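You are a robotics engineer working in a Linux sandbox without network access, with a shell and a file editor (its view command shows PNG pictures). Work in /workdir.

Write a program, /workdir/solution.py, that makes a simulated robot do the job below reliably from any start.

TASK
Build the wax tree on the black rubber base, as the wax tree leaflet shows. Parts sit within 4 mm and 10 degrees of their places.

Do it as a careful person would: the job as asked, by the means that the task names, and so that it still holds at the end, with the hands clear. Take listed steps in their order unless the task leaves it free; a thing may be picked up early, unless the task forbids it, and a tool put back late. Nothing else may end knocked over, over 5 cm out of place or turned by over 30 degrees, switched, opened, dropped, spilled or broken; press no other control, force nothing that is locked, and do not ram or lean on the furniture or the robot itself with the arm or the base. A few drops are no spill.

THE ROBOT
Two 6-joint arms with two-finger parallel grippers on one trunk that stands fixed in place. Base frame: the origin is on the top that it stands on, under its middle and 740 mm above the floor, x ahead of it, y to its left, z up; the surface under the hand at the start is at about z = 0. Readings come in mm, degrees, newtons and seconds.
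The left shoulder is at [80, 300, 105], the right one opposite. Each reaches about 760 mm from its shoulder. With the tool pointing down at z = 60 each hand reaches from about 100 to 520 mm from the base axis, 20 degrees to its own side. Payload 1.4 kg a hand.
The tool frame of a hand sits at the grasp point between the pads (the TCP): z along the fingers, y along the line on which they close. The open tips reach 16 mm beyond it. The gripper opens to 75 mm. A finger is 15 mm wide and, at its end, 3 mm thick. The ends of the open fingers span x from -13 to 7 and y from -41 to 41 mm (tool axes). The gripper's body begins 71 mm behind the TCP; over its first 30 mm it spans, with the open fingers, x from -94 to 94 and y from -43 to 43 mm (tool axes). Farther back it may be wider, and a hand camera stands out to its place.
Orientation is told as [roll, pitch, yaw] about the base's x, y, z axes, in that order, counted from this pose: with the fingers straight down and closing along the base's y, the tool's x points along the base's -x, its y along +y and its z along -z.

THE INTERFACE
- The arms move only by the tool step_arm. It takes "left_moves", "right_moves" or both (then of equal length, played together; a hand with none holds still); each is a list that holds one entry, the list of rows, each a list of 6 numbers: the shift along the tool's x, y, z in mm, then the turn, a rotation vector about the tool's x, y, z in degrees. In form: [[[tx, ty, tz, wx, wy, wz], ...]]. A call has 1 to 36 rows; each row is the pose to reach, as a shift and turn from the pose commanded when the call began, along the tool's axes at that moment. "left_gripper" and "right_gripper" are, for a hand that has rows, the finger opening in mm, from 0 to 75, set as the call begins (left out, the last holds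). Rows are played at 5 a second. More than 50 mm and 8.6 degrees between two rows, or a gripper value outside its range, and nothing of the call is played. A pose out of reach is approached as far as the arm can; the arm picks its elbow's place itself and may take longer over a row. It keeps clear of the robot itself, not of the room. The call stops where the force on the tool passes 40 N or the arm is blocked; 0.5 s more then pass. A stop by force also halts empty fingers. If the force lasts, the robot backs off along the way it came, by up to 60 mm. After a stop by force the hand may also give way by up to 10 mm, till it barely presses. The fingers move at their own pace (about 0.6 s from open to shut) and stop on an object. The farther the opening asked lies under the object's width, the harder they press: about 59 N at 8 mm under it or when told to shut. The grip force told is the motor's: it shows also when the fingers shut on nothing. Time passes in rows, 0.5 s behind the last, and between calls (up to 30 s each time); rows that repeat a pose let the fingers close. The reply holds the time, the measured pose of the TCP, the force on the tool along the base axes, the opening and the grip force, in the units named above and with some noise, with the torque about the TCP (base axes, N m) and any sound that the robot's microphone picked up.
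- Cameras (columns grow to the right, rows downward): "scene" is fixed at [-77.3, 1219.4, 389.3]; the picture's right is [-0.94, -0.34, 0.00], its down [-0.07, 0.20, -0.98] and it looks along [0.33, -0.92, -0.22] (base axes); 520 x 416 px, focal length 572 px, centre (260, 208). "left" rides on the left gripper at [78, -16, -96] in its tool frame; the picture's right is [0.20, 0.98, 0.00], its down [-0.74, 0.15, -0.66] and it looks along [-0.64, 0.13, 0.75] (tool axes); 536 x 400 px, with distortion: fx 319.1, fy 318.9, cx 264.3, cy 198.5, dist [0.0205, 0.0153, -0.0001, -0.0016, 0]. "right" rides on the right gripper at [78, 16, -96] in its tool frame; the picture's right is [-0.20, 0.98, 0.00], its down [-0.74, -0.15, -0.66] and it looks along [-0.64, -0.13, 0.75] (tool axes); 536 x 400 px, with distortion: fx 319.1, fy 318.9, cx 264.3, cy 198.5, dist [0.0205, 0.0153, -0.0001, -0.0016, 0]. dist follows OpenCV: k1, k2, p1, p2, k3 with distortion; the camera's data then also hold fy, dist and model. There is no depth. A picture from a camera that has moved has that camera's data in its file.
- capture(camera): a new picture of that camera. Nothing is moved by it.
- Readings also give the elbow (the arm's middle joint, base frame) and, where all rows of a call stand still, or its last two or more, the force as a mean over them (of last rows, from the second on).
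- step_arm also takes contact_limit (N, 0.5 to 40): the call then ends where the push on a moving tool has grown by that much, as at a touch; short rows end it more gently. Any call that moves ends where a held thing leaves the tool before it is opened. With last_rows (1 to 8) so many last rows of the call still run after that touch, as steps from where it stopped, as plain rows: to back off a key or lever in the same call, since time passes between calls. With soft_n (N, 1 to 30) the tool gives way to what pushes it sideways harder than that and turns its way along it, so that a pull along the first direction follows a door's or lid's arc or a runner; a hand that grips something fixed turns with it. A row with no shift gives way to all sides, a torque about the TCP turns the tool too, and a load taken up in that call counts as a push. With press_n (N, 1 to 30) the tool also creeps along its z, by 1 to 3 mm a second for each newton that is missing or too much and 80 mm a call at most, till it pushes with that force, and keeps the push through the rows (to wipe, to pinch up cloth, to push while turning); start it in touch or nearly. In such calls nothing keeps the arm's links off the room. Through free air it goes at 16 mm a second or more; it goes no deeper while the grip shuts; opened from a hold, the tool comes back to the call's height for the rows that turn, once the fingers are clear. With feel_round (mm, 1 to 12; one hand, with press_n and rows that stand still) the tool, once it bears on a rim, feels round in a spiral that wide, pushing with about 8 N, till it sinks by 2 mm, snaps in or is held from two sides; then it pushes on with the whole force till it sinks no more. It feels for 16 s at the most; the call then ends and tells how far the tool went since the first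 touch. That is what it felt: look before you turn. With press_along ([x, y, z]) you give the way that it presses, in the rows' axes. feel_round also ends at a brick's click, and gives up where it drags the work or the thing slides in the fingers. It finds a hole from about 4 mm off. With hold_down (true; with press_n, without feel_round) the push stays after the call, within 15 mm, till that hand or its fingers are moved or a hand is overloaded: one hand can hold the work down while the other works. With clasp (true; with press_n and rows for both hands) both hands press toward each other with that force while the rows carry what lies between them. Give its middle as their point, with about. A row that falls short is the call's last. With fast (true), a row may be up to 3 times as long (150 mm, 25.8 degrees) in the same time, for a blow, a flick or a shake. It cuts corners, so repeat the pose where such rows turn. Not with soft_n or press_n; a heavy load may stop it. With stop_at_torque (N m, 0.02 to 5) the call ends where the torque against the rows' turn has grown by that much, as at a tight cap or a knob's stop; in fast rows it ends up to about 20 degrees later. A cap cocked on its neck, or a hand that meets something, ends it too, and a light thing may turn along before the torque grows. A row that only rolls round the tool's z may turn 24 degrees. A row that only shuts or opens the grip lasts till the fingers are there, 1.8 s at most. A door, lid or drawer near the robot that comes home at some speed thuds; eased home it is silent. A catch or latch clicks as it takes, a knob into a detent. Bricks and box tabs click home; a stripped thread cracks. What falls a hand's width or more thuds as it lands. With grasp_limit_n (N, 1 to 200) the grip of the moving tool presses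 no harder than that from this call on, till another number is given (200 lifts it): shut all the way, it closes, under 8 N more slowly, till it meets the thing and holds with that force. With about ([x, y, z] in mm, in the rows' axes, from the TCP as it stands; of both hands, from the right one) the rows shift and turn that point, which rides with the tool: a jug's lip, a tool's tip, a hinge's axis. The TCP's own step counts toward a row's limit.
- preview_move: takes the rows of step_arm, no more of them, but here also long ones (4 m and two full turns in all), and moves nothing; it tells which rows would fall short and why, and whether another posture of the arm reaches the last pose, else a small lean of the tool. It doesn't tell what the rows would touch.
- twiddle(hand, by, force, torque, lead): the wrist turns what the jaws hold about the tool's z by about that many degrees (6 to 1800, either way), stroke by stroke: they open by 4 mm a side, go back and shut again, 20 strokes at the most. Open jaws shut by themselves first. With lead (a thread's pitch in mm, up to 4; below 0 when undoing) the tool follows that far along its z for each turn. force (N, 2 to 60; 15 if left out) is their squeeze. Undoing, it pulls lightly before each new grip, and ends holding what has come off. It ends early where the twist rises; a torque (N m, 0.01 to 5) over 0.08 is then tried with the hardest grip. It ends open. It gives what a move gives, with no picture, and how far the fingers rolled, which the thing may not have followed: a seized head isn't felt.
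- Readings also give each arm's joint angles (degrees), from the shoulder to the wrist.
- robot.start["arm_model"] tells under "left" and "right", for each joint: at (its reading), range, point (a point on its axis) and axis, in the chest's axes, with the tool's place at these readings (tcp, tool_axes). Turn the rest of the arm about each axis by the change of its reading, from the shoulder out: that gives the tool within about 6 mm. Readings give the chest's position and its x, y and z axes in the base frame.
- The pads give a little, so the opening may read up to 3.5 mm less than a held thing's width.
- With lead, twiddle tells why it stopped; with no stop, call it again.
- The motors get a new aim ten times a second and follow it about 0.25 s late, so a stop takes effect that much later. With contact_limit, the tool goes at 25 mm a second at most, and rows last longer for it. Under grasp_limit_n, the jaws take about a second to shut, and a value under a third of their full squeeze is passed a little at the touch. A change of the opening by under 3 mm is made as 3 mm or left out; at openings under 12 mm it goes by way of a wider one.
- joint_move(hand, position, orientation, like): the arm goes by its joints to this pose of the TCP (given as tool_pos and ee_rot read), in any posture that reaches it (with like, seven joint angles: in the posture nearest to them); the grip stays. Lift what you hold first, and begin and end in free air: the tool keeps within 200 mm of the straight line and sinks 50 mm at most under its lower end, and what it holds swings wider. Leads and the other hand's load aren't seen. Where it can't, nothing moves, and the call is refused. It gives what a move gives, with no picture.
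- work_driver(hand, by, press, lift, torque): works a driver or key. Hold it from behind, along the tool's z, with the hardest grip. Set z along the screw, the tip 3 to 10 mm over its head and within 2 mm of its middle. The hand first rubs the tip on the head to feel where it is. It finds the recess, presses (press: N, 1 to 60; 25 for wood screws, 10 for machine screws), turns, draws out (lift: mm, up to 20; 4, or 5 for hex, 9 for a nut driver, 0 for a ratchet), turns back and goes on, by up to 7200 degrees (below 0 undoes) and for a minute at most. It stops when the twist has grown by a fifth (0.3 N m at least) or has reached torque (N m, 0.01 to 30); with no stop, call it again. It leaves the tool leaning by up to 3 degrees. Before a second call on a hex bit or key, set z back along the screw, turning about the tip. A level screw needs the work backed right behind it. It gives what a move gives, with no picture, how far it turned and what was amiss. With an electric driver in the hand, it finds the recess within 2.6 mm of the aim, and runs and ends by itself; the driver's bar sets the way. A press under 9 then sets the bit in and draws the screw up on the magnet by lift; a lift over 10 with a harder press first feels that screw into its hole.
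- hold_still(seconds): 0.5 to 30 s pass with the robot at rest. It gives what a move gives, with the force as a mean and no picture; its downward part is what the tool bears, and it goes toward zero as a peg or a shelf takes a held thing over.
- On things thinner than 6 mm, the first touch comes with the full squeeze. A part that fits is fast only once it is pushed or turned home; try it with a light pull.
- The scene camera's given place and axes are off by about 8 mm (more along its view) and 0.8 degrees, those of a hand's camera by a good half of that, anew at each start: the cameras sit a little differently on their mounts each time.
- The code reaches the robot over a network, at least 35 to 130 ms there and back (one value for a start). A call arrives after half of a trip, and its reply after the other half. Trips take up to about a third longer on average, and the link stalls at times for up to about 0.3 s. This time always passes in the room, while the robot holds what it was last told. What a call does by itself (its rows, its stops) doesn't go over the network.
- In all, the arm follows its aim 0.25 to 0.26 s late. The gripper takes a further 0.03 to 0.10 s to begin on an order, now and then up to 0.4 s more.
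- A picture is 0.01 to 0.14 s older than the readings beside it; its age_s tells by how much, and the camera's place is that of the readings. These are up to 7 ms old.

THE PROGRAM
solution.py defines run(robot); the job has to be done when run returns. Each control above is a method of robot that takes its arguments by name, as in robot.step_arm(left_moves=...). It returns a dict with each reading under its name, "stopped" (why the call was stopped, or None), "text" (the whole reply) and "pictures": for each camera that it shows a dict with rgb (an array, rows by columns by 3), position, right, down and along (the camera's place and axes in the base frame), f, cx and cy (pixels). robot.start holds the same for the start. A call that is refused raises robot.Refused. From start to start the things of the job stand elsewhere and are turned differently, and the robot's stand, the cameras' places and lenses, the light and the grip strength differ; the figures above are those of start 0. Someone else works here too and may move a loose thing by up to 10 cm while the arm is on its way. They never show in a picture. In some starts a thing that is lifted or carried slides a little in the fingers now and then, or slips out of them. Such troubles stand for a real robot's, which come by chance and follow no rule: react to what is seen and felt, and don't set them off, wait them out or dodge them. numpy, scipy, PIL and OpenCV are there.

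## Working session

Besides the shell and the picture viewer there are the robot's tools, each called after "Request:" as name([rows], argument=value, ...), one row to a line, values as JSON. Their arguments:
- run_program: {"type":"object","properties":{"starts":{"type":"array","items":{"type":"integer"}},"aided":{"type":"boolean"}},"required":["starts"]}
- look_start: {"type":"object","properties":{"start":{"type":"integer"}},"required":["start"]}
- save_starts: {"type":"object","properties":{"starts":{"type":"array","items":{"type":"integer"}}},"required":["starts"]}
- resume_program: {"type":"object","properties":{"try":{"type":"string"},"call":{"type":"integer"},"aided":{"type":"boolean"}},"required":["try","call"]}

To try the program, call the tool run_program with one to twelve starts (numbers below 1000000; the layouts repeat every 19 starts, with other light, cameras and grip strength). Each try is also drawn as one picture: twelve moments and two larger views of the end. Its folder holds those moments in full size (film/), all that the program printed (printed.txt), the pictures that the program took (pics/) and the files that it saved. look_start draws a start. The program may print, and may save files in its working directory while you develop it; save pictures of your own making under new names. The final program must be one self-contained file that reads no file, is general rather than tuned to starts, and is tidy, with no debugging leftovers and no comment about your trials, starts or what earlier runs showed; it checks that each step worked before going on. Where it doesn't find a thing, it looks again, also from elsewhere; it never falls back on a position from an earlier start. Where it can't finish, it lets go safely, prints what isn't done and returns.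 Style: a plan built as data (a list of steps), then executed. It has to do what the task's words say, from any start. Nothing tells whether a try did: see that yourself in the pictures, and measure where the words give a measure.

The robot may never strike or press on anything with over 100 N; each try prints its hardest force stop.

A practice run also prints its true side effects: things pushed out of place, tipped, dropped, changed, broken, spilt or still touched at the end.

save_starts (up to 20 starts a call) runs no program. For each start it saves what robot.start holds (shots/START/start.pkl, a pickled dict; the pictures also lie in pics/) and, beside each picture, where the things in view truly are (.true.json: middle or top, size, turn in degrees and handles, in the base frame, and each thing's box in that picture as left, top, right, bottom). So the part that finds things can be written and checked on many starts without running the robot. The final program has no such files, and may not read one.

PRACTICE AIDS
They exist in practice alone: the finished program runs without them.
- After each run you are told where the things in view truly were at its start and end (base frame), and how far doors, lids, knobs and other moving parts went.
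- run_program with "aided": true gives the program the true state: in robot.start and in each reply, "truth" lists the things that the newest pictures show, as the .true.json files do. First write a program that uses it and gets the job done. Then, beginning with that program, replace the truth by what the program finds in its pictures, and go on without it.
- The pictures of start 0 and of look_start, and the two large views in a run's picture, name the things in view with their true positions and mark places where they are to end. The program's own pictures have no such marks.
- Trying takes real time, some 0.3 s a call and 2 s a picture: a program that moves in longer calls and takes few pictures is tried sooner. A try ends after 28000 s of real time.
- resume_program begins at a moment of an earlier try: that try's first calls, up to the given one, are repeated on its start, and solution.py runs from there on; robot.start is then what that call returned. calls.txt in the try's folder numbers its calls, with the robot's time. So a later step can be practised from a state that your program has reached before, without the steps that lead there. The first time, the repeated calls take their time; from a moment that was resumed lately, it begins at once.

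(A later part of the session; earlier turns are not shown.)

```bash
cd /workdir && cat src/g_world.py
```

```text
# ---------------------------------------------------------------- seeing

class World:
    """The arms and the things that their cameras have found."""

    BOARD_TOP = 14
    SHOVE = [4, 4, 0.05, 0.1, 0.1, 6]  # how a thing may move on the table,
    WOBBLE = [0.3, 0.3, 0.6, 3, 3, 4]  # in its seat,
    SLIDE = [3, 0.5, 3, 3, 9, 3]  # and in the fingers, along the tool's axes

    def __init__(self, robot):
        self.robot, self.belief, self.things = robot, Belief(), []
        self.arms = [Arm(robot, side, self.belief) for side in FEET]
        self.losses = []  # where things have gone missing

    def other(self, arm):
        return self.arms[arm is self.arms[0]]

    def loose(self, name):
        """The things of a name that lie on their own and were seen there from two places."""
        return [thing for thing in self.things if thing.name == name and not thing.parent and thing.proven]

    def borne(self, thing):
        return [other for other in self.things if thing in other.stack()[1:]]

    @staticmethod
    def slide(thing, sigmas):
        """The covariance for a held thing that shifts and turns between the pads, along the tool's axes."""
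        effect = adjoint(inv(thing.pose) @ shift(PINCH))
        return effect @ variance(sigmas) @ effect.T

    def jolt(self, thing):
        """The covariance for how a thing may have moved on its own, if it is not where it was."""
        if isinstance(thing.parent, Tool):
            return self.slide(thing, self.SLIDE)
        if thing.parent:
            return variance(self.WOBBLE)
        steady = not thing.kind.foot and lean(thing.pose) < 30
        return level_variance(thing.pose, self.SHOVE) + (not steady) * variance(self.WOBBLE)

    def forget(self, thing):
        if thing in self.things:
            self.losses += [thing.middle()] * thing.proven
            self.things.remove(thing)
            self.belief.remove(thing)

    def solids(self, arm):
        """The solids of the hands, and of each thing that may be in view, in the frame of an arm's camera."""
        back = inv(arm.camera.place())

        def in_view(solid):
            middle = carry(solid.pose, solid.shape.middle)
            return (np.abs(middle[:2]) < middle[2] * arm.lens.centre / arm.lens.focal + 1.3 * solid.shape.radius).all()

        hands = [solid._replace(pose=back @ solid.pose) for each in self.arms for solid in each.solids()]
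        things = {thing: Solid(thing.kind.colour, thing.kind.shape, back @ thing.place()) for thing in self.things}
        return list(filter(in_view, hands)), {thing: solid for thing, solid in things.items() if in_view(solid)}

    def capture(self, arm):
        return Picture(self.robot.capture(camera=arm.side)['pictures'][arm.side])

    def learn(self, rates, fit, floor):
        """The measurement that a fit amounts to, where it is no better than a floor; and how surprising it is."""
        strength, axes = np.linalg.eigh(fit.information)
        axes, strength = axes[:, strength > 1e-3].T, strength[strength > 1e-3]
        sensitivity, surprise = axes @ rates, axes @ fit.pull / strength
        noise = np.diag(1 / strength) + axes @ floor @ axes.T
        oddness = surprise @ np.linalg.solve(sensitivity @ self.belief.spread @ sensitivity.T + noise, surprise)
        return (sensitivity, surprise, noise), oddness

    def find_fingers(self, picture, arm):
        """Finds how a camera sits on its hand from the outline of the fingers."""
        pieces = [shape.points[piece] + side * arm.opening / 2 * Y for side, shape in FINGERS.items() for piece in shape.pieces]
        pose, rates = arm.tool.seen_from(arm.camera)
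        roots = Solid('black', Shape([grid((-90, 5), (-80, 80), (-42, -100))]), pose)
        fit = picture.fit(Solid('black', Shape(pieces), pose), rates @ self.belief.spread @ rates.T, [roots], True)
        if fit and fit.share > 0.72:
            self.belief.measure(*self.learn(rates, fit, variance([0.3] * 3 + [0.25] * 3))[0])
            arm.finger_fits += 1

    def look(self, arm, explore=False):
        """Takes a picture and brings the belief up to date. Tells for the things that it could judge whether they are there."""
        picture = self.capture(arm)
        if arm.finger_fits < 3 and arm.opening > 70:
            self.find_fingers(picture, arm)
        eye = arm.camera.place()[:3, 3]
        ranges = {thing: norm(thing.middle() - eye) for thing in self.solids(arm)[1]}
        near = sorted((thing for thing in ranges if ranges[thing] < 450), key=ranges.get)[:None if explore else 16]
        near.sort(key=lambda thing: (not thing.proven, len(thing.misses), ranges[thing] / thing.kind.shape.radius ** 0.5))
        verdicts = {}
        for thing in near:
            verdict = self.track(picture, arm, thing, list(filter(verdicts.get, verdicts)))
            if verdict is not None:
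                verdicts[thing] = verdict
                self.judge(thing, verdict, eye)
        for older, thing in itertools.combinations(list(self.things), 2):
            double = thing.kind.colour == older.kind.colour and not thing.proven and not older.misses
            if double and norm(thing.middle() - older.middle()) < 0.7 * older.kind.shape.radius:
                self.forget(thing)
        if explore:
            self.discover(picture, arm)
            self.follow_base(picture, arm)
        return verdicts

    def judge(self, thing, seen, eye):
        """Notes whether a thing was seen. One that is missed from several sides is gone, unless what bears it has moved."""
        if seen:
            thing.misses.clear()
            thing.note(thing.sights, eye)
        elif not any(below.misses for below in thing.stack()[1:]):
            thing.note(thing.misses, eye)
            if len(thing.misses) > thing.proven + bool(thing.parent) and not self.borne(thing) and not isinstance(thing.parent, Tool):
                self.forget(thing)

    def follow_base(self, picture, arm):
        """If the base has turned up elsewhere, moves the tree there and turns it till its colours agree with a picture."""
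        bases = self.loose('base')
        if len(bases) < 2 or not bases[0].misses:
            return
        old, new = bases[0], bases[-1]
        new.pose = shift(new.pose[:3, 3] - old.pose[:3, 3]) @ old.pose
        tree, seen = self.borne(old), inv(arm.camera.place()) @ new.pose

        def agreement(yaw):
            solids = [Solid(thing.kind.colour, thing.kind.shape, seen @ turn(yaw * Z) @ inv(old.pose) @ thing.place()) for thing in tree]
            return sum(cv2.mean(picture.likeness[solid.colour], picture.paint([solid]))[0] for solid in solids) - abs(yaw) / 3000

        new.pose = new.pose @ turn(max(range(-180, 180, 4), key=agreement) * Z)
        for thing in tree:
            thing.misses.clear()
            if thing.parent is old:
                thing.parent = new
        self.forget(old)

    def hiding(self, arm, thing):
        """The solids that may hide some of a thing."""
        hands, things = self.solids(arm)
        solids = hands + [solid for other, solid in things.items() if other is not thing]
        place = thing.place()
        if thing.kind.foot and place[2, 3] < self.BOARD_TOP and lean(place) < 30:
            solids.append(Solid('wood', BOARD, inv(arm.camera.place()) @ shift(place[:3, 3] * [1, 1, 0])))
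        return solids

    def track(self, picture, arm, thing, seen):
        """Fits a thing in a picture that has shown others. Gives whether it is there, or None if the picture cannot tell."""
        kind = thing.kind
        pose, rates = thing.seen_from(arm.camera)
        solid, others = Solid(kind.colour, kind.shape, pose), self.hiding(arm, thing)
        spread, sight = rates @ self.belief.spread @ rates.T, inv(pose)[:3, 3]
        scale = picture.focal[0] / norm(sight)
        fit = picture.fit(solid, spread, others, search=scale * (np.diag(spread) @ [1, 1, 1, 0.3, 0.3, 0]) ** 0.5 > 3)
        if fit is None or fit.count < 0.45 * scale * kind.shape.radius:
            return None
        plain = fit.count > 1.2 * scale * kind.shape.radius and scale > 0.9
        movable = list(itertools.takewhile(lambda each: each not in seen, thing.stack()))
        if fit.share < 0.8:
            jolts = sum(rates[:, each.rows] @ self.jolt(each) @ rates[:, each.rows].T for each in movable)
            second = picture.fit(solid, 3 * spread + jolts, others, search=True)
            if second and second.share > max(fit.share + 0.1, 0.72) and second.count > 0.7 * fit.count:
                fit = second
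        if fit.share < (0.62 if thing.proven else 0.75):
            return False if plain and fit.share < 0.5 else None
        floor = variance([0.05, 0.05, 0.05, 0.25, 0.25, 0.4 if kind.period else 1000]) + shift_variance(0.002 * sight)
        for boldness in 0.3, 1, 4:
            measurement, oddness = self.learn(rates, fit, floor)
            if oddness < 25:
                break
            for each in movable:
                each.loosen(boldness * self.jolt(each))
            if not seen:
                arm.tool.doubt()
            if not thing.proven:
                thing.sights.clear()
        self.belief.measure(*measurement)
        return True

    def discover(self, picture, arm):
        """Tries to explain each patch of colour that no known thing accounts for."""
        hands, things = self.solids(arm)
        free = 1 - grown(picture.paint(hands + [solid for thing, solid in things.items() if not thing.misses]), 2)
        for colour, mask in picture.masks.items():
            mask = cv2.morphologyEx(mask, cv2.MORPH_CLOSE, np.ones((9, 9))) if colour == 'black' else mask
            patches = cv2.morphologyEx(mask.astype(np.uint8) * free, cv2.MORPH_OPEN, np.ones((9, 9) if colour == 'black' else (1, 1)))
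            boxes = cv2.connectedComponentsWithStats(patches)[2][1:]
            for box in sorted(boxes[boxes[:, 4] > 70].tolist(), key=lambda box: -box[4])[:8]:
                for score, name, pose in self.guesses(picture, arm, colour, (mask - 0.5) * free, box)[:2]:
                    if score > 0.5 and self.admit(picture, arm, name, pose):
                        break

    @staticmethod
    def resting_poses(kind):
        """The ways in which a kind stands or lies on the table or on a board, each at many headings."""
        yield [shift(kind.foot * Z) @ turn(yaw * Z) for yaw in range(0, max(kind.period, 1), 12)]
        for tilt, roll in kind.lying:
            pose = turn(tilt * X) @ turn(roll * Z)
            pose[2, 3] = -carry(pose, kind.shape.points)[:, 2].min()
            yield [turn(yaw * Z) @ pose for yaw in range(0, 360, 15)]

    def guesses(self, picture, arm, colour, evidence, box):
        """For each way of resting, the pose that best explains a patch, as (score, name, pose); the best comes first."""
        camera, found = arm.camera.place(), []

        def put(pose, shape, pixel):
            middle, ray = carry(pose, shape.middle), camera[:3, :3] @ picture.ray(pixel)
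            reach = np.clip((middle[2] - camera[2, 3]) / min(ray[2], -0.01), 60, 480)
            return shift((camera[:3, 3] + reach * ray - middle) * [1, 1, 0]) @ pose

        def slid(pose, shape):
            solid = Solid(colour, shape, inv(camera) @ pose)
            score, move = picture.match(solid, evidence, box)
            return score, put(pose, shape, picture.pixels(carry(solid.pose, shape.middle)) + move)

        centre = np.array(box[:2]) + np.array(box[2:4]) / 2
        if -430 * unit(camera[:3, :3] @ picture.ray(centre))[2] < camera[2, 3] - 30:
            return found
        for name, kind in KINDS.items():
            for poses in self.resting_poses(kind) if kind.colour == colour else ():
                score, pose = max((slid(put(pose, kind.shape, centre), kind.shape) for pose in poses), key=lambda pair: pair[0])
                if score > 0.3:
                    score, pose = slid(pose, kind.shape)
                    found.append((score - 0.05 * (lean(pose) > 30), name, pose))
        return sorted(found, key=lambda guess: -guess[0])

    def admit(self, picture, arm, name, pose):
        """Adds a thing if its outline fits near a guessed pose."""
        kind, camera = KINDS[name], arm.camera.place()
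        resting = [0.15, 0.3, 0.3] if lean(pose) < 30 else [9, 14, 14]
        thing = Thing(self.belief, name, pose, level_variance(pose, [4, 4, *resting, 10]))
        self.things.append(thing)
        seen, rates = thing.seen_from(arm.camera)
        sight, others = inv(seen)[:3, 3], self.hiding(arm, thing)
        sight = sight / (pose[2, :3] @ sight)
        height = pose[2, :3] @ (rates @ self.belief.spread @ rates.T)[:3, :3] @ pose[2, :3]
        spread = level_variance(pose, [2, 2, 0.1, resting[1] + 1, resting[2] + 1, 10]) + height * shift_variance(sight)
        fit = picture.fit(Solid(kind.colour, kind.shape, seen), spread, others, search=True)
        scale = picture.focal[0] / norm(pose[:3, 3] - camera[:3, 3])
        if fit is None or fit.share < 0.75 or fit.count < 1.1 * scale * kind.shape.radius:
            self.forget(thing)
            return False
        thing.loosen(level_variance(pose, [60, 60, 0, 0, 0, 20]))
        self.belief.measure(*self.learn(rates, fit, variance([0.3, 0.3, 0.3, 1, 1, 2 if kind.period else 1000])
                                        + shift_variance(2 * sight))[0])
        thing.note(thing.sights, camera[:3, 3])
        return True
```

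```bash
cd /workdir && cat src/h_pilot.py
```

```text
# ---------------------------------------------------------------- getting about

def posture(reach, height, yaw, tilt):
    return inverse(shift(reach * X) @ grasp_pose(height, yaw, tilt))


def view_postures():
    ahead = np.array([posture(*choice) for choice in grid(range(130, 560, 60), range(70, 330, 50), (-50, -25, 0, 25, 50),
                                                           range(-20, 71, 15))])
    ahead = ahead[leeway(ahead) > 4]
    swings = np.random.default_rng(0).uniform(0, 20, len(ahead))
    return np.vstack([ahead + np.outer(swings + first, SWING) for first in range(-120, 120, 20)])


TUCKED, ALOFT, VIEWS = posture(150, 180, 0, 14), posture(300, 340, 0, 55), view_postures()
MAST = np.array([(-0.25 * z, 0, z, 55) for z in range(20, 500, 60)])
COLUMNS = np.array([(x, y, z, 45) for x, y, _ in FEET.values() for z in (20, 60, 100)])
HAND_BALLS = np.array([(85, 0, -100, 30), (35, 0, -110, 30), (-45, 0, -130, 50), (-85, 0, -166, 45)]
                      + [(x, side * y, z, r) for side in (-1, 1)
                         for x, y, z, r in [(-5, 38, -2, 20), (-20, 35, -45, 40), (-60, 30, -75, 45)]])
TABLE = grid(range(0, 620, 40), range(-480, 740, 40), [20])


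class Pilot(World):
    """Moves the arms clear of all things, and points their cameras."""

    CLUTTER = 24  # boards, blocks and bars are no higher
    LEAFLET_FOOT, LEAFLET_LEAN = 450, 35  # the leaflet stands behind the parts, and no nearer than this
    OTHER_JOB = (280, 420)  # tall things may stand this far ahead, and this far to the right of the base
    MOST_VIEWS = 45

    def __init__(self, robot):
        super().__init__(robot)
        self.dice = np.random.default_rng(0)

    @staticmethod
    def arm_balls(arm, joints=None):
        joints = arm.joints if joints is None else joints
        knots = carry(arm.foot.place(), forward(joints)[1])
        links = np.vstack([np.linspace(a, b, 6) for a, b in zip(knots, knots[1:])])
        return np.r_[np.c_[links, np.full(len(links), 50)], np.c_[carry(arm.poses(joints), HAND_BALLS[:, :3]), HAND_BALLS[:, 3]]]

    def obstacles(self, skipped=None):
        return np.vstack([MAST, COLUMNS] + [thing.balls() for thing in self.things if thing is not skipped])

    @staticmethod
    def load_balls(arm):
        if not arm.held:
            return np.zeros((0, 4))
        return np.c_[carry(arm.held.pose, arm.held.kind.balls[:, :3]), arm.held.kind.balls[:, 3]]

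    def clearance(self, arm, joints, opening, balls, load=True):
        """For each posture, the distance of hand, load and forearm from the nearest of some balls; 60 at the most."""
        local = carry(inv(arm.poses(joints)), balls[:, :3])
        near = (np.abs(local - [-8, 0, -75]) - balls[:, 3:] < [172, 130, 185]).all(-1)
        points, gaps = local[near], np.full(near.shape, np.inf)
        folded = np.c_[points[:, 0], np.abs(points[:, 1]) - opening / 2, points[:, 2]]
        from_fingers = np.maximum(FINGERS[1].distance(folded), norm(np.maximum(folded * [1, -1, 1] - [6.4, 0, 15], 0), axis=1))
        gaps[near] = np.min([from_fingers, HAND.distance(points)]
                            + [norm(points - ball[:3], axis=1) - ball[3] for ball in self.load_balls(arm) if load], axis=0)
        _, elbow, pitch, side = np.moveaxis(carry(arm.foot.place(), forward(joints)[1]), 1, 0)
        for knot in side, pitch, (elbow + 2 * pitch) / 3, (2 * elbow + pitch) / 3:
            gaps = np.minimum(gaps, norm(knot[:, None] - balls[:, :3], axis=-1) - 45)
        return np.minimum((gaps - balls[:, 3]).min(1), 60)

    def corners(self, arm, joints, opening):
        fingers = [shape.points + side * opening / 2 * Y for side, shape in FINGERS.items()]
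        return carry(arm.poses(joints), np.vstack(fingers + [HAND.points, self.load_balls(arm)[:, :3]]))

    def room(self, corners, reach):
        """How far hands are from where the leaflet and the next job may be, if parts stand as far out as `reach`."""
        x, y, z = np.moveaxis(corners, -1, 0)
        foot = np.maximum(self.LEAFLET_FOOT, np.reshape(reach, (-1, 1)) + 25)
        leaflet = (foot - x) * np.cos(self.LEAFLET_LEAN * RAD) + z * np.sin(self.LEAFLET_LEAN * RAD)
        base = max([thing.pose[1, 3] for thing in self.loose('base')], default=FEET['left'][1])
        other_job = np.maximum(self.OTHER_JOB[0] - x, y - base + self.OTHER_JOB[1])
        return np.minimum(np.minimum(leaflet, other_job), x + 120).min(-1)

    def route(self, arm, goal, opening, balls):
        """The postures through which the way to a goal is short and clear, and many postures along that way."""
        ends = np.array([arm.joints, goal])
        stops = list(ends)
        for joints in *ends, ends.mean(0):
            stops += [joints + share * (toward - joints) * (1 - SWING) for toward in (ALOFT, TUCKED) for share in (0.2, 0.5, 1)]
            stops += [raised(joints, 40), raised(joints, 100), joints + 20 * SWING, joints - 20 * SWING, joints - 15 * SHOULDER]
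        stops = np.array(stops)
        counts = 2 + (norm((stops[:, None] - stops) * [1, 1, 1, 0.7, 0.5, 0.3], axis=-1) / 2).astype(int)
        reach, least = arm.poses(ends)[:, 0, 3].max(), min(self.clearance(arm, ends, opening, balls).min(), 12) - 4

        def risk(way):
            clear, corners = self.clearance(arm, way, opening, balls), self.corners(arm, way, opening)
            if clear.min() < least or leeway(way).min() < min(leeway(ends).min(), 3) - 1:
                return np.inf
            margins = np.array([clear, corners[..., 2].min(1) - self.CLUTTER, self.room(corners, reach) / 2 + 20])
            return (np.maximum(28 - margins, 0) ** 2).sum() / 15

        costs, ways = counts + 5.0, {}
        while True:
            before, legs, last = dijkstra(costs, indices=0, return_predecessors=True)[1], [], 1
            if before[last] < 0:
                raise Trouble(f'the {arm.side} arm has no free way')
            while last:
                legs.insert(0, (before[last], last))
                last = before[last]
            if all(leg in ways for leg in legs):
                return [stops[last] for _, last in legs], np.vstack([ways[leg] for leg in legs])
            for leg in set(legs) - set(ways):
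                ways[leg] = np.linspace(*stops[list(leg)], counts[leg])
                costs[leg] += risk(ways[leg])

    def drive(self, arm, goal, opening=None):
        """Takes an arm to a posture, round the things and the other arm."""
        balls = np.r_[self.obstacles(arm.held), self.arm_balls(self.other(arm))]
        for joints in self.route(arm, goal, max(arm.opening, opening or 0), balls)[0]:
            arm.glide(joints, opening)

    def travel(self, arm, goal, opening=None):
        """Takes an arm to a posture; the other arm folds up and swings aside first if it is in the way."""
        other, width = self.other(arm), max(arm.opening, opening or 0)
        way = np.vstack([self.route(arm, goal, width, self.obstacles(arm.held))[1], raised(goal, -50)])

        def gap(joints):
            return self.clearance(arm, way, width, self.arm_balls(other, joints)).min()

        if gap(other.joints) < 50:
            self.drive(other, max(TUCKED + np.outer([0, 30, 60, 90], SWING) * np.sign(other.stand[1, 3]), key=gap))
        self.drive(arm, goal, opening)

    @staticmethod
    def in_sight(arm, views, points, radius):
        """For each posture and point: whether a ball there is in plain view past the open fingers, and the way to it."""
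        cameras, lens = arm.poses(views) @ arm.camera.pose, arm.lens
        back = inv(arm.camera.pose)
        hand = [Solid('black', shape, back @ shift(side * 37.5 * Y)) for side, shape in FINGERS.items()]
        free = cv2.distanceTransform(np.pad(1 - lens.paint(hand + [Solid('black', PALM, back)]), 1), cv2.DIST_L2, 3)
        seen = carry(inv(cameras).astype(np.float32), points.astype(np.float32))
        pixels = seen[..., :2] / np.maximum(seen[..., 2:], 1) * lens.focal + lens.centre + 1
        column, row = np.moveaxis(np.clip(pixels, 0, lens.size + 1).astype(int), -1, 0)
        return free[row, column] * seen[..., 2] > radius * lens.focal[0], points - cameras[:, None, :3, 3]

    def coverage(self, arm, views, things):
        """How well, from 0 to 1, each posture shows each spot of the table, and each of some things from a new side."""
        plain, ways = self.in_sight(arm, views, np.vstack([TABLE] + [thing.middle() for thing in things]), 22)
        far = norm(ways, axis=-1)
        shares = plain * np.clip((420 - far) / 130, 0, 1) * np.clip(-2.5 * ways[..., 2] / far - 0.8, 0, 1)
        for i, thing in enumerate(things, len(TABLE)):
            for before in thing.misses + thing.sights * (not thing.proven):
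                shares[:, i] *= ways[:, i] @ before < (Thing.APART - 0.02) * far[:, i]
        return shares

    def best_view(self, arm, views, merits, balls):
        """The posture of the highest merit that is well clear of all things, and that merit."""
        for batch in np.array_split(np.argsort(-merits)[:1500], 15):
            corners = self.corners(arm, views[batch], 75)
            clear = (self.clearance(arm, views[batch], 75, balls) > 40) & (self.room(corners, 0) > 10)
            for i in batch[clear & (corners[..., 2].min(1) > 85) & (merits[batch] > 0)][:1]:
                return merits[i], views[i]
        return 0, None

    def survey(self, found):
        """Looks over the table till `found()` holds and no thing is in doubt; first where things were lost or are known to be."""
        fresh = np.ones(len(TABLE))
        for _ in range(self.MOST_VIEWS):
            doubtful = [thing for thing in self.things if (thing.misses or not thing.proven) and len(thing.misses) < 3
                        and not isinstance(thing.parent, Tool) and not any(below.misses for below in thing.stack()[1:])]
            if found() and not any(thing.proven for thing in doubtful):
                break
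            anchors = self.losses or [thing.middle() for thing in self.things if thing.proven] or [self.arms[0].tool.place()[:3, 3]]
            away = norm((TABLE[:, None] - anchors)[..., :2], axis=-1).min(1)
            weights = np.r_[fresh / (1 + (away / 130) ** 4) * (not found()), [3 + 12 * thing.proven for thing in doubtful]]
            options = []
            for arm in self.arms if self.loose('base') else self.arms[:1]:
                stride = norm((VIEWS - arm.joints) * [1, 1, 1, 0.5, 0.5, 0.3], axis=1)
                some = (stride > 12) & (self.dice.random(len(VIEWS)) < 0.33)
                merits = self.coverage(arm, VIEWS[some], doubtful) @ weights / (1 + (stride[some] / 70) ** 2)
                balls = np.r_[self.obstacles(arm.held), self.arm_balls(self.other(arm), TUCKED)]
                options.append((*self.best_view(arm, VIEWS[some], merits * (0.3 if arm.held else 1), balls), arm))
            merit, view, arm = max(options, key=lambda option: option[0])
            if not merit:
                break
            self.travel(arm, view, None if arm.held else 75)
            covered, verdicts = self.coverage(arm, arm.joints[None], doubtful)[0], self.look(arm, explore=True)
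            fresh *= 1 - 0.8 * covered[:len(TABLE)]
            for thing, share in zip(doubtful, covered[len(TABLE):]):
                if share > 0.5 and thing not in verdicts:
                    self.judge(thing, False, arm.camera.place()[:3, 3])
        for thing in [thing for thing in self.things if not thing.proven]:
            self.forget(thing)
        if found():
            self.losses.clear()

    def watch(self, arm, point, goal):
        """Brings the other camera to where it sees a point from the side while an arm works there; gives its arm or none."""
        other = self.other(arm)
        views = np.vstack([other.joints, VIEWS])
        plain, ways = (a[:, 0] for a in self.in_sight(other, views, point[None], 42))
        far, sight = norm(ways, axis=1), unit(point - (arm.poses(goal) @ arm.camera.pose)[:3, 3])
        merits = plain * norm(np.cross(unit(ways), sight), axis=1) ** 2 / np.maximum(far, 220)
        solids = [solid._replace(pose=arm.poses(goal) @ inv(arm.tool.place()) @ solid.pose) for solid in arm.solids()]
        solids += [Solid('', thing.kind.shape, thing.place()) for thing in self.things if thing is not arm.held]
        for spot in point, point + 12 * Z:
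            hidden = np.zeros(plain.sum(), bool)
            for _, shape, pose in solids:
                hidden |= np.isfinite(shape.hit(carry(inv(pose), spot), -unit(ways[plain]) @ pose[:3, :3]))
            merits[plain] *= 1 - 0.5 * hidden
        merits /= 1 + norm(views - other.joints, axis=1) ** 0.5 / 25
        balls = np.r_[self.obstacles(), self.arm_balls(arm), self.arm_balls(arm, goal)]
        merit, view = self.best_view(other, views, merits, balls)
        if merit and norm(view - other.joints) > 0:
            self.drive(other, view, 75)
        return [other] if merit else []
```

```bash
cd /workdir && cat src/i_skills.py src/j_plan.py
```

```text
# ---------------------------------------------------------------- picking and putting

Transfer = namedtuple('Transfer', 'cost arm thing grasp width seat', defaults=[None] * 5)
NO_TRANSFER = Transfer(np.inf)


def cheapest(transfers):
    return min(transfers, key=lambda transfer: transfer.cost, default=NO_TRANSFER)


class Seat(namedtuple('Seat', 'parent pose')):
    """Where a part belongs: a pose on another thing, or on the table."""

    def place(self):
        return self.parent.place() @ self.pose if self.parent else self.pose

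    def turns(self, kind):
        """The seats in which a part of this kind looks as it does in this one."""
        return [Seat(self.parent, self.pose @ turn(yaw * Z)) for yaw in range(0, 360, kind.period or 20)]

    def offset(self, thing):
        """How far a thing is beside the seat and above it, and by how much it is tilted and turned."""
        pose = inv(self.place()) @ thing.place()
        return norm(pose[:2, 3]), pose[2, 3], lean(pose), abs(wrap(heading(pose[:3, 0]), thing.kind.period or 1))


class Fitter(Pilot):
    """Takes parts and sets them into their seats."""

    ROOM_TO_PICK, ROOM_ON_TREE = 24, 12  # how much wider than a part the fingers open
    SQUEEZE = 30  # N
    HOVER = 3  # a part is lined up this far over its seat's rim
    CREEP = [0.2, 0.05, 0.2, 0.4, 1, 0.4]  # how a part may shift between the pads as it is pulled or pushed

    def __init__(self, robot):
        super().__init__(robot)
        self.spots = []  # where parts were taken off the bare table

    def hold_costs(self, arm, poses, opening, balls):
        """How awkward it is to work in each pose; infinite where it can't be done."""
        joints = arm.solve(poses)
        costs, left = np.full(poses.shape[:-2], np.inf), leeway(joints)
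        can = left > 4
        if can.any():
            clear, corners = self.clearance(arm, joints[can], opening, balls, False), self.corners(arm, joints[can], opening)
            body, places = carry(poses[can], HAND.points)[..., 2].min(1), poses[can][:, :3, 3]
            cost = (30 / left[can] + np.maximum(9 - clear, 0) ** 2 / 3 + np.maximum(40 - body, 0) ** 2 / 40
                    + np.minimum(self.room(corners, places[:, 0]), 0) ** 2 / 100
                    + 3 * (norm(places - arm.stand[:3, 3], axis=1) / 400) ** 2)
            costs[can] = np.where((clear > 1) & (body > 2), cost, np.inf)
        return costs

    def gape(self, thing, width):
        return width + (self.ROOM_ON_TREE if thing.parent else self.ROOM_TO_PICK)

    @staticmethod
    def grasps(kind, grip, place):
        """The tool's poses on a part for one of its grips, with the tips off the ground, and how awkward each is."""
        choices = grid(grip.headings, range(-60, 76, 5) if lean(place) < 30 else range(-120, 121, 3))
        poses = place @ grasp_pose(grip.height, *choices.T)
        tips = carry(poses, grid((-6, 6.4), (-grip.width / 2 - 12, grip.width / 2 + 12), [14.8]))[..., 2].min(1)
        rise = np.maximum(carry(place, kind.shape.points)[:, 2].min() + 0.7 - tips, 0)
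        poses[:, 2, 3] += rise
        good = np.abs(poses[:, 2, 1]) < 0.2
        return inv(place) @ poses[good], (grip.cost + rise + np.minimum(((choices[:, 1] - 22) / 14) ** 2, 25))[good]

    def transfers(self, thing, place, seats):
        """For each seat the easiest way to get a thing into it from a place with one grasp."""
        best, balls = [NO_TRANSFER] * len(seats), self.obstacles(thing)
        for arm, grip in itertools.product(self.arms, thing.kind.grips):
            grasps, costs = self.grasps(thing.kind, grip, place)
            for tried in thing.tries:
                costs += 8 * np.exp(-((grasps - tried)[:, :3, :3] ** 2).sum((1, 2)) * 2)
            if len(grasps):
                costs += self.hold_costs(arm, place @ grasps, self.gape(thing, grip.width), balls)
            can = np.isfinite(costs)
            if can.any():
                best = [cheapest([rival, self.delivery(arm, thing, grasps[can], costs[can], grip.width, seat, balls)])
                        for rival, seat in zip(best, seats)]
        return best

    def delivery(self, arm, thing, grasps, costs, width, seat, balls):
        """The best of some grasps for working at a seat."""
        turns = seat.turns(thing.kind)
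        poses = np.array([turned.place() for turned in turns])[:, None] @ grasps
        costs = costs + self.hold_costs(arm, poses, width + self.ROOM_ON_TREE, balls)
        way, grasp = np.unravel_index(costs.argmin(), costs.shape)
        return Transfer(costs.min(), arm, thing, grasps[grasp], width, turns[way])

    def rests(self, thing, pose):
        """Seats on free spots of the table that have a thing as in a pose, but at all headings."""
        balls, shape = self.obstacles(thing), thing.kind.shape
        pose = shift(-np.r_[carry(pose, shape.middle)[:2], carry(pose, shape.points)[:, 2].min()]) @ pose
        spots = self.spots + [thing.middle() * [1, 1, 0]] * self.on_table(thing)
        return [Seat(None, shift(spot) @ turn(yaw * Z) @ pose) for spot in spots[-5:] for yaw in range(0, 360, 30)
                if (norm(balls[:, :3] - spot, axis=1) - balls[:, 3]).min() > shape.radius]

    @staticmethod
    def on_table(thing):
        return not thing.parent and bool(carry(thing.pose, thing.kind.shape.points)[:, 2].min() < 3)

    def relay(self, thing, seats):
        """The transfer to the place on the table from which a thing is best brought to one of its seats."""
        firsts = self.transfers(thing, thing.place(), self.rests(thing, thing.place()))
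        return cheapest(first._replace(cost=first.cost + cheapest(self.transfers(thing, first.seat.pose, seats)).cost)
                        for first in firsts if first.cost < np.inf)

    def servo(self, arm, look, goal, point, tolerance, patience=30):
        """Nudges an arm till `look()` shows it in the posture `goal()`. The tolerance widens as the tries go by."""
        for tries in range(patience):
            look()
            rates = arm.strictness(point, tolerance)
            if norm(rates @ (goal() - arm.joints)) < 1.3 + 1.5 * tries / patience or not arm.mend(goal(), rates):
                return
        raise Trouble(f'the {arm.side} hand does not come to rest at its goal')

    def confirm(self, arms, *things):
        """Looks with some arms, and makes sure that their pictures do not speak against these things' places."""
        verdicts = [self.look(arm) for arm in arms]
        for thing in things:
            if thing not in self.things or {verdict[thing] for verdict in verdicts if thing in verdict} == {False}:
                raise Trouble(f'the {thing.name} is not where it should be')

    def shake(self, thing):
        """Allows for what a touch may have done to a thing and to all below it."""
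        for each in thing.stack():
            each.loosen(self.jolt(each) * (0.05 if each.parent else 0.005))

    def pick(self, arm, thing, grasp, width):
        def goal():
            return arm.solve(thing.place() @ grasp)

        def look():
            self.confirm([arm], thing)

        thing.tries.append(grasp)
        self.travel(arm, raised(goal(), 65), self.gape(thing, width))
        for height in 32, 3:
            look()
            arm.glide(raised(goal(), height), pace=0.6)
        self.servo(arm, look, goal, PINCH, [0.9, 0.9, 1.5, 2, 2, 3])
        arm.grip(0, grasp_limit_n=self.SQUEEZE)
        self.shake(thing)
        if not width - 4 < arm.opening < width + 4:
            arm.grip(self.gape(thing, width))
            raise Trouble(f'the fingers did not close on the {thing.name}')
        self.spots += [thing.middle() * [1, 1, 0]] * self.on_table(thing)
        thing.attach(arm.tool)
        arm.held, arm.deliveries = thing, 0
        thing.loosen(self.slide(thing, [0.4, 1.2, 0.4, 2, 1.5, 3]))
        look()
        arm.lift(55)
        thing.loosen(self.slide(thing, self.CREEP))
        look()

    def deliver(self, arm, seats):
        """Brings the held thing to the easiest of some seats. If this grasp is no good for that, it goes on the table."""
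        thing = arm.held

        def best(choices):
            return cheapest(self.delivery(arm, thing, inv(thing.pose)[None], 0, arm.opening, seat, self.obstacles(thing))
                            for seat in choices)

        arm.deliveries += 1
        transfer = best(seats if arm.deliveries < 4 else [])
        if transfer.cost == np.inf and arm.deliveries > 1:
            transfer = best(self.rests(thing, np.eye(4)))
        if transfer.cost == np.inf and arm.deliveries > 1:
            transfer = best(self.rests(thing, thing.place()))
        if transfer.cost == np.inf:
            raise Trouble(f'the {thing.name} sits badly in the hand')
        if transfer.seat.parent:
            self.put(arm, transfer.seat)
        else:
            self.lay(arm, transfer.seat.pose)

    def release(self, arm, parent):
        thing = arm.held
        arm.grip(arm.opening + self.ROOM_ON_TREE)
        thing.attach(parent)
        arm.held = None

    def lay(self, arm, pose):
        """Lays the held thing down on the table."""
        thing = arm.held
        self.travel(arm, raised(arm.solve(pose @ inv(thing.pose)), 45))
        self.look(arm)
        arm.glide(raised(arm.solve(pose @ inv(thing.pose)), 2), pace=0.4, straight=True)
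        self.release(arm, None)
        thing.pose = shift((pose[2, 3] - thing.pose[2, 3]) * Z) @ thing.pose
        thing.loosen(variance([1.5, 1.5, 1.5, 3, 3, 3]))
        arm.lift(55)
        self.look(arm)

    def put(self, arm, seat):
        """Lines the held part up over its seat, lowers it well into it, and lets go. The tree is loose and bears no push."""
        thing, depth = arm.held, arm.held.kind.depth

        def tip():
            return thing.pose[:3, 3]

        def entry():
            return arm.solve(seat.place() @ shift((depth - 1) * Z) @ inv(thing.pose))

        def hover():
            return entry() + SHOULDER * (self.HOVER + 1) / arm.rates(tip())[2, 1]

        def height():
            return seat.offset(thing)[1]

        def look():
            self.confirm(eyes, thing, seat.parent)

        def feel():
            thing.loosen(self.slide(thing, self.CREEP))
            self.shake(seat.parent)
            look()

        def enter():
            self.servo(arm, look, hover, tip(), [0.25, 0.25, 1.6, 1.3, 1.3, 1.7 if thing.kind.period else 15])
            above = arm.joints
            for _ in range(3):
                arm.sink(tip(), height() - depth + 4.2)
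                feel()
                beside = seat.offset(thing)[0]
                if height() < depth - 2.5 and beside < 2.5:
                    return True
                if beside > (0.9 if height() > depth - 1.2 else 2.5):
                    break
            arm.nudge((above - arm.joints) * SHOULDER)
            feel()
            return False

        self.travel(arm, raised(entry(), 45))
        self.confirm([arm], thing, seat.parent)
        eyes = [arm] + self.watch(arm, carry(seat.place(), (depth + 5) * Z), entry())
        look()
        arm.glide(raised(entry(), 7), pace=0.6, straight=True)
        if not any(enter() for _ in range(4)):
            raise Trouble(f'the {thing.name} does not find its seat')
        for force in [] if thing.kind.foot else [0, 2, 6]:
            if height() < 3.5:
                break
            way = arm.rates(tip())[:3, 1]
            if not force and (height() - 2) * norm(way[:2]) < -way[2]:
                arm.sink(tip(), height() - 2)
            else:
                arm.press(raised(arm.joints, 1 - height()), tip(), force)
            feel()
        self.release(arm, seat.parent)
        thing.pose = shift(-height() * Z) @ thing.pose
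        thing.loosen(variance([0.3, 0.3, 2, 3, 3, 3]))
        self.shake(seat.parent)
        self.confirm(eyes)
        arm.lift(50)
        self.shake(thing)
        look()
# ---------------------------------------------------------------- the job

Step = namedtuple('Step', 'title part count seats')  # the seats are poses on the top part of the trunk

CUPS = [spoke @ shift([0, CUP_CIRCLE, 3.4]) for spoke in SPOKES]
PLAN = [
    Step('set the sprue button into the base', 'button', 1, [shift(8.1 * Z)]),
    Step('set the first wheel on the button', 'wheel', 1, [shift(30 * Z) @ turn(yaw * Z) for yaw in range(0, 72, 6)]),
    Step('set the rings into the first wheel', 'ring', 5, CUPS),
    Step('set the second wheel on the first', 'wheel', 1, [shift(46 * Z)]),
    Step('set the crescents into the second wheel', 'crescent', 5, CUPS),
    Step('set the third wheel on the second', 'wheel', 1, [shift(46 * Z)]),
    Step('set the drops into the third wheel', 'drop', 5, CUPS),
    Step('set the star on top', 'star', 1, [shift(46 * Z) @ spoke for spoke in SPOKES]),
]


class Builder(Fitter):
    """Works through a plan, and sets right what goes wrong on the way."""

    WELL_SEATED, SEATED = (2.5, 2.5, 10, 6), (4, 4, 10, 10)  # bounds for `Seat.offset`
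    SPARE_TRIES = 16

    def __init__(self, robot, plan):
        super().__init__(robot)
        self.left, self.trunk = list(plan), []

    def top(self):
        """The highest part of the trunk that a finished step has set, or else the base."""
        if not self.trunk and not self.loose('base'):
            raise Trouble('the base is nowhere to be seen')
        return self.trunk[-1] if self.trunk else max(self.loose('base'), key=lambda base: len(base.sights))

    def missing(self, steps):
        """How many of the things that some steps need have not been found."""
        wanted = Counter(['base'] + [step.part for step in steps for _ in range(step.count)])
        return wanted - Counter(thing.name for thing in self.things
                                if thing.proven and thing not in self.trunk and (thing.parent or not thing.misses))

    def outlook(self, seat):
        """How awkward the patterns of the later steps will be if this step's part goes into a seat."""
        cost = 0
        for step in self.left[1:]:
            seats = [Seat(seat.parent, seat.pose @ pose) for pose in step.seats]
            if step.count == 1:
                seat = seats[0]
            elif self.loose(step.part):
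                parts = sorted(self.loose(step.part), key=lambda thing: thing.pose[0, 3])
                thing = parts[len(parts) // 2]
                cost += sum(min(transfer.cost, 60) ** 2 / 30 for transfer in self.transfers(thing, thing.pose, seats))
        return cost

    def choose(self, step, things, seats):
        """The next transfer: the easiest where there is a choice, and the hardest first where all have to be made."""
        table = [self.transfers(thing, thing.place(), seats) for thing in things]
        by_seat, by_thing = ([best for best in map(cheapest, rows) if best.cost < np.inf] for rows in (zip(*table), table))
        if not by_seat:
            return cheapest(self.relay(thing, seats) for thing in things)
        if step.count > 1:
            return max(by_seat + by_thing, key=lambda transfer: transfer.cost)
        return min(by_seat, key=lambda transfer: transfer.cost + (len(by_seat) > 1 and self.outlook(transfer.seat)))

    def fetch(self, step, things, seats):
        if not things:
            raise Trouble(f'no {step.part} is to be seen')
        transfer = self.choose(step, things, seats)
        if transfer.cost == np.inf:
            raise Trouble(f'no hand can bring a {step.part} to its seat')
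        self.pick(transfer.arm, transfer.thing, transfer.grasp, transfer.width)
        self.deliver(transfer.arm, [transfer.seat])

    def advance(self, step):
        """Sets one more part of a step, or sets one again that is askew. Gives the step's parts once all sit well."""
        top = self.top()
        seats = [Seat(top, pose) for pose in step.seats]
        sitting = {thing: min(seats, key=lambda seat: sum(seat.offset(thing)))
                   for thing in self.things if thing.parent is top and thing.name == step.part}
        askew = [thing for thing, seat in sitting.items()
                 if np.greater(seat.offset(thing), self.WELL_SEATED if len(thing.tries) < 3 else self.SEATED).any()]
        free = [seat for seat in seats if not any(seat is taken for taken in sitting.values())]
        holders = [arm for arm in self.arms if arm.held]
        if holders:
            self.deliver(holders[0], free)
        elif len(sitting) < step.count:
            self.fetch(step, self.loose(step.part), free)
        elif askew:
            self.fetch(step, askew[:1], [sitting[askew[0]]])
        else:
            return list(sitting)
        return []

    def recover(self):
        """Gets the hands clear after a mishap, and feels whether they still hold anything."""
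        for arm in self.arms:
            if arm.held:
                arm.grip(0)
                arm.held.loosen(self.jolt(arm.held))
                if arm.opening < 2:
                    self.forget(arm.held)
                    arm.held = None
            if self.clearance(arm, arm.joints[None], arm.opening, self.obstacles(arm.held))[0] < 15 or arm.tool.place()[2, 3] < 70:
                arm.lift(45)
            self.look(arm, explore=True)

    def do(self, step):
        troubled = False
        for _ in range(step.count + self.SPARE_TRIES):
            try:
                if troubled:
                    troubled = False
                    self.recover()
                self.survey(lambda: not self.missing([step] if self.spots else self.left))
                parts = self.advance(step)
                if parts:
                    self.trunk += parts * (step.count == 1)
                    return True
            except (Trouble, self.robot.Refused) as trouble:
                print(f'Trying again to {step.title}: {trouble}.')
                troubled = True
        return False

    def build(self):
        for arm in self.arms:
            arm.settle()
            self.look(arm, explore=True)
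        while self.left and self.do(self.left[0]):
            self.left.pop(0)
        for arm in self.arms:
            self.travel(arm, TUCKED)


def run(robot):
    builder = Builder(robot, PLAN)
    builder.build()
```

```bash
cd /workdir && cat dev/util.py solution.py dev/part.sh dev/sum.sh dev/lg.sh; cat dev/data.py dev/sh.py
```

```text
import sys,pickle,time,re
sys.path.insert(0,'/workdir/x');sys.path.insert(0,'/workdir/dev')
import wax
from wax import *
from sheet import sheet
np.set_printoptions(precision=2,suppress=True,linewidth=200)
def overlay(W,arm,pic,sc=2,gamma=.8):
    im=cv2.resize((255*(pic.rgb.clip(0,255)/255)**gamma).astype(np.uint8),None,fx=sc,fy=sc,interpolation=cv2.INTER_CUBIC)
    hands,things=W.solids(arm)
    for t,s in list(things.items())+[(None,h) for h in hands]:
        P,N=pic.contour(s,W.hiding(arm,t) if t else [])
        c=(255,128,0) if t is None else (255,0,255) if t.misses else (0,255,255) if t.proven else (255,255,255)
        for u in((pic.pixels(carry(s.pose,P))+.5)*sc).astype(int): im[u[1],u[0]]=c;im[u[1],u[0]-1]=c
    return im[::-1,::-1].copy()
def desc(t):
    T=t.place();return f"{t.name}({T[0,3]:.1f},{T[1,3]:.1f},{T[2,3]:.1f} y{heading(T[:3,0]):.0f} l{lean(T):.1f} e{len(t.sights)} m{len(t.misses)})"
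class Rec:
    """robot proxy that counts calls and logs replies"""
    def __init__(s,robot):
        s._r=robot;s.start=robot.start;s.Refused=robot.Refused;s.n=0;s.last=robot.start;s.log=[];s.t0=time.time();s.truth=None;s.where={}
    def __getattr__(s,name):
        if name.startswith('_'): raise AttributeError(name)
        def f(**k):
            s.n+=1;r=getattr(s._r,name)(**k)
            if name!='capture': s.last=r
            else: s.truth=r.get('truth')
            ex={a:b for a,b in r.items() if not a.startswith(('left','right','chest','truth','pictures','text','time_s')) and b}
            if ex: print('   !!',s.n,name,ex)
            tx=[l for l in r['text'].splitlines() if not l.startswith(('left_','right_','chest','time_s','truth'))]
            key=re.sub(r'[-0-9.]','',str(tx)[:150])
            if tx and name=='step_arm' and (key not in s.where or 'short' in key): print('   !!',s.n,str(tx)[:400]);s.where[key]=1
            for t in r.get('truth') or []:
                if 'base' in t['name'] or 'board' in t['name']:
                    p=np.array(t['centre']);q=s.where.get(t['name'],p)
                    if norm(p-q)>1.9: print('   !! moved',s.n,t['name'],q,p)
                    s.where[t['name']]=p
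            return r
        return f
    def __getstate__(s): return {'n':s.n}
def snap(W,arm,tag):
    cv2.imwrite(f'o_{W.robot.n:04d}_{arm.side[0]}_{tag}.jpg',overlay(W,arm,W.lastpic)[...,::-1],[1,92])
_cap=World.capture
def cap(s,arm):
    World.lastpic=_cap(s,arm);return World.lastpic
World.capture=cap
def save(W,extra=None):
    pickle.dump((W,extra),open(f'ck_{W.robot.n}.pkl','wb'));print('CHECKPOINT',W.robot.n)
def load(path,R):
    W,extra=pickle.load(open(path,'rb'));R.n=W.robot.n;W.robot=R
    for a in W.arms: a.robot=R
    return W,extra
def instrument(R,every=True):
    ol=World.look;oln=World.learn;ot=World.track;notes=[]
    def learn(s,rates,fit,floor):
        o=oln(s,rates,fit,floor);notes.append(f'{fit.share:.2f}/{fit.count}/{o[1]:.0f}');return o
    def track(s,p,arm,t,*a):
        n=len(notes);r=ot(s,p,arm,t,*a)
        if len(notes)>n: notes[-1]=t.name[:2]+('*' if t.parent and not isinstance(t.parent,Thing) else '')+notes[-1]
        elif r is False: notes.append(t.name[:2]+'MISS')
        return r
    def look(s,arm,explore=False):
        notes.clear();before=list(s.things);seen=ol(s,arm,explore)
        o=f"{R.n} t{R.last['time_s']} look {arm.side[0]} "+' '.join(notes)
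        new=[desc(t) for t in s.things if t not in before];lost=[desc(t) for t in before if t not in s.things]
        if new:o+=f' NEW {new}'
        if lost:o+=f' LOST {lost}'
        print(o)
        f=getattr(World,'focus',None)
        if f and f[0] in s.things:
            t,seat=f;M,H=t.seen_from(seat.parent);print('      in seat',six_of(inv(seat.pose)@M),'sd',np.sqrt(np.diag(H@s.belief.spread@H.T))[:3],'on',six_of(seat.parent.place()) if seat.parent else '')
        if every: snap(s,arm,'')
        back=inv(arm.camera.place())
        pickle.dump(dict(n=R.n,truth=R.truth,side=arm.side,cam=arm.camera.place(),tools=[(back@a.tool.place(),a.opening) for a in s.arms],things=[(t.name,back@t.place(),seen.get(t),len(t.misses)) for t in s.things]),open('looks.pkl','ab'))
        return seen
    World.look=look;World.learn=learn;World.track=track
    on=Arm.nudge;og=Arm.glide;ogr=Arm.grip;op=Arm.play;om=Arm.mend;osk=Arm.sink;opr=Arm.press;oput=Fitter.put
    def nudge(a,c):
        q=a.joints;tag[0]='nudge';on(a,c);print('      nudge',c,'got',a.joints-q)
    def glide(a,g,*b,**k):
        tag[0]='glide'
        try: og(a,g,*b,**k)
        finally: print('      glide',a.side,g.round(),'err',a.joints-g,a.tool.place()[:3,3].round(),'F',a.force)
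    def mend(a,g,r):
        print('      error',r@(g-a.joints));return om(a,g,r)
    def grip(a,*b,**k):
        tag[0]='grip';ogr(a,*b,**k);print('      grip',b,a.opening,R.last[a.side+'_gripper_force'])
    def sink(a,p,d):
        q=a.joints;tag[0]='sink';osk(a,p,d);print(f'      SINK {d:.1f}',a.joints-q,'F',a.force)
    def press(a,g,p,f):
        q=a.joints;tag[0]='press';opr(a,g,p,f);print('      PRESS',f,g-q,'got',a.joints-q,'F',R.log[-2]['F'])
    def play(a,rows,*b,**k):
        e=dict(n=R.n,side=a.side,tag=tag[0],q0=a.joints,aim0=a.aim,rows=np.vstack(rows),held=a.held and a.held.name)
        op(a,rows,*b,**k);e.update(q1=a.joints,F=a.force);R.log.append(e);pickle.dump(e,open('moves.pkl','ab'))
    def put(s,arm,seat,*b):
        World.focus=(arm.held,seat)
        try: return oput(s,arm,seat,*b)
        finally: World.focus=None
    opick=Fitter.pick;oadv=Builder.advance
    def pick(s,arm,t,g,w):
        print('PICK',R.n,arm.side,desc(t),'width',w,'tilt %.0f'%((180-lean(g))*-np.sign(g[2,0])));opick(s,arm,t,g,w);print('in hand',six_of(t.pose@g))
    def advance(s,step):
        save(s);print('TREE',' '.join(f'{t.name[:2]}({t.pose[2,3]:.1f} l{lean(t.pose):.0f} y{wrap(heading(t.pose[:3,0]),36):.0f})' for t in s.things if isinstance(t.parent,Thing)))
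        return oadv(s,step)
    Fitter.pick=pick;Builder.advance=advance
    tag=[''];Arm.nudge=nudge;Arm.glide=glide;Arm.grip=grip;Arm.play=play;Arm.mend=mend;Arm.sink=sink;Arm.press=press;Fitter.put=put
def records(path):
    f=open(path,'rb')
    while True:
        try: yield pickle.load(f)
        except EOFError: return

def variants(R):
    orl=Fitter.release;rng=np.random.default_rng(int(time.time()))
    def release(s,arm,parent):
        t=arm.held
        if t.kind.foot and parent:
            v='ABC'[rng.integers(3)];print('VARIANT',v);seat=World.focus[1];h=seat.offset(t)[1];tip=t.pose[:3,3]
            if v=='C':
                way=arm.rates(tip)[:3,1]
                if (h-1.5)*norm(way[:2])<-way[2]*.6: arm.sink(tip,h-1.5)
                else: arm.press(raised(arm.joints,1.5-h),tip,0)
                s.shake(parent);s.look(arm);s.look(s.other(arm))
            if v=='B':
                o=arm.opening;arm.grip(o+3.3);arm.opening=o
        orl(s,arm,parent)
    Fitter.release=release
import sys; sys.path.insert(0,'/workdir/dev')
from util import *
import traceback
def run(robot):
    R=Rec(robot);instrument(R);variants(R)
    try: wax.run(R)
    except Exception: traceback.print_exc(file=sys.stdout)
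    print('\n'*60+' '*3000)
#!/bin/sh
# part.sh run start from to [width]
/workdir/dev/lg.sh $1 $2 | awk -v a=$3 -v b=$4 '/^[0-9]+ t/{n=$1} /^CHECKPOINT/{n=$2} n>=a&&n<=b' | cut -c1-${5:-170}
#!/bin/sh
# sum.sh run [starts]: troubles only
r=$1; shift
for d in ${@:-$(ls -d /workdir/runs/$(printf %03d $r)_* | sed 's/.*start//' | sort -n)}; do echo "== $d  picks $(/workdir/dev/lg.sh $r $d | grep -c ^PICK)"
/workdir/dev/lg.sh $r $d | awk '/^[0-9]+ t/{n=$1} /^PICK/{p=$2" "$3" "substr($4,1,18)} /^Trying|^Traceback|Error|^wax.Trouble|!!|^Not done|^The /{print n" ["p"] "$0}' | cut -c1-170 | awk '{k=$0; sub(/^[^\]]*\]/,"",k); if(k==last){c++}else{if(c)print "   x"c+1; c=0; print}; last=k} END{if(c)print "   x"c+1}'; /workdir/dev/lg.sh $r $d | grep ^TREE | tail -1 | cut -c1-400; done
#!/bin/sh
# lg.sh run : compact log
cat /workdir/runs/$(printf %03d $1)_start${2:-*}/printed.txt | grep -v '^ *$'
from util import *
import json,glob
from PIL import Image
def looks(run,start='*'):
    d=glob.glob(f'/workdir/runs/{run:03d}_start{start}')[0]
    fs=sorted((f for f in glob.glob(d+'/pics/*.json') if not f.split('/')[-1].startswith('000')),key=lambda f:int(f.split('/')[-1].split('_')[0]))
    L=list(records(d+'/looks.pkl'))
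    assert abs(len(L)-len(fs))<2,(len(L),len(fs))
    for l,f in zip(L,fs): l['file']=f;assert l['side'] in f
    return {l['n']:l for l in L}
def picture(l):
    d=json.load(open(l['file']));d['rgb']=np.array(Image.open(l['file'][:-4]+'png').convert('RGB'));return Picture(d)
def scene(l):
    """(name,solid,others,seen,misses)"""
    hands=[Solid('black',sh,T@shift(s*o/2*Y)) for T,o in l['tools'] for s,sh in FINGERS.items()]+[Solid('black',PALM,T) for T,o in l['tools']]
    def inview(s):
        m=carry(s.pose,s.shape.middle);return (np.abs(m[:2])<m[2]*np.array([.83,.62])+1.3*s.shape.radius).all()
    S=[(n,Solid(KINDS[n].colour,KINDS[n].shape,T),a,b) for n,T,a,b in l['things']];S=[s for s in S if inview(s[1])];hands=list(filter(inview,hands))
    for n,s,a,b in S:
        o=hands+[x[1] for x in S if x[1] is not s];P=l['cam']@s.pose
        if KINDS[n].foot and P[2,3]<14 and lean(P)<30: o.append(Solid('wood',BOARD,inv(l['cam'])@shift(P[:3,3]*[1,1,0])))
        yield n,s,o,a,b
def crop(p,s,o,size=480,mask=True):
    P,N=p.contour(s,o);px,n,_=p.project(s.pose,P,N);off,f=p.edges(s.colour,px,n,2)
    u=p.pixels(carry(s.pose,s.shape.points));w=int((u.max(0)-u.min(0)).max())+14;c=((u.max(0)+u.min(0)-w)/2).astype(int);K=size/w
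    im=cv2.resize(cv2.warpAffine(255*(p.rgb/255).clip(0,1)**.8,np.c_[np.eye(2),-c],(w,w)).astype(np.uint8),(size,size),interpolation=cv2.INTER_LINEAR)
    m=cv2.resize(cv2.warpAffine(p.masks[s.colour],np.c_[np.eye(2),-c],(w,w)),(size,size))>.5
    if mask: im[cv2.morphologyEx(m.astype(np.uint8),cv2.MORPH_GRADIENT,np.ones((2,2)))>0]=255
    for u,d,e,ok in zip(px,n,off,f):
        a=((u-c+.5)*K).astype(int);b=((u+d*e-c+.5)*K).astype(int)
        cv2.line(im,a,b,(255,255,0));cv2.circle(im,b,2,((0,255,255) if abs(e)<1 else (255,255,0)) if ok else (255,0,255),-1)
    return im
if __name__=='__main__':
    r=sys.argv[1].split(':');L=looks(int(r[0]),*r[1:]);ims=[];lab=[]
    for a in sys.argv[2:]:
        n,name,*m=a.split(':');l=L[int(n)];p=picture(l)
        for nm,s,o,seen,mis in sorted(scene(l),key=lambda x:norm(x[1].pose[:3,3])):
            if nm.startswith(name) and (not m or mis) and len(p.contour(s,o)[0]): ims.append(crop(p,s,o));lab.append(a);break
    sheet(ims,'../v/a.png',4,1,lab)
import sys,glob,cv2
sys.path.insert(0,'/workdir/x')
from sheet import sheet
# usage: sh.py run:start cols scale n1 n2 ... (or a-b)
r,s=(sys.argv[1].split(':')+['*'])[:2]
run=glob.glob(f'/workdir/runs/{int(r):03d}_start{s}')[0]
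allf={int(f.split('/o_')[1][:4]):f for f in glob.glob(run+'/o_*')}
ns=[]
for a in sys.argv[4:]:
    lo,hi=(a.split('-')*2)[:2];ns+=[n for n in sorted(allf) if int(lo)<=n<=int(hi)]
sheet([cv2.imread(allf[n])[...,::-1] for n in ns],'/workdir/v/a.png',int(sys.argv[2]),float(sys.argv[3]),[str(n) for n in ns])
```

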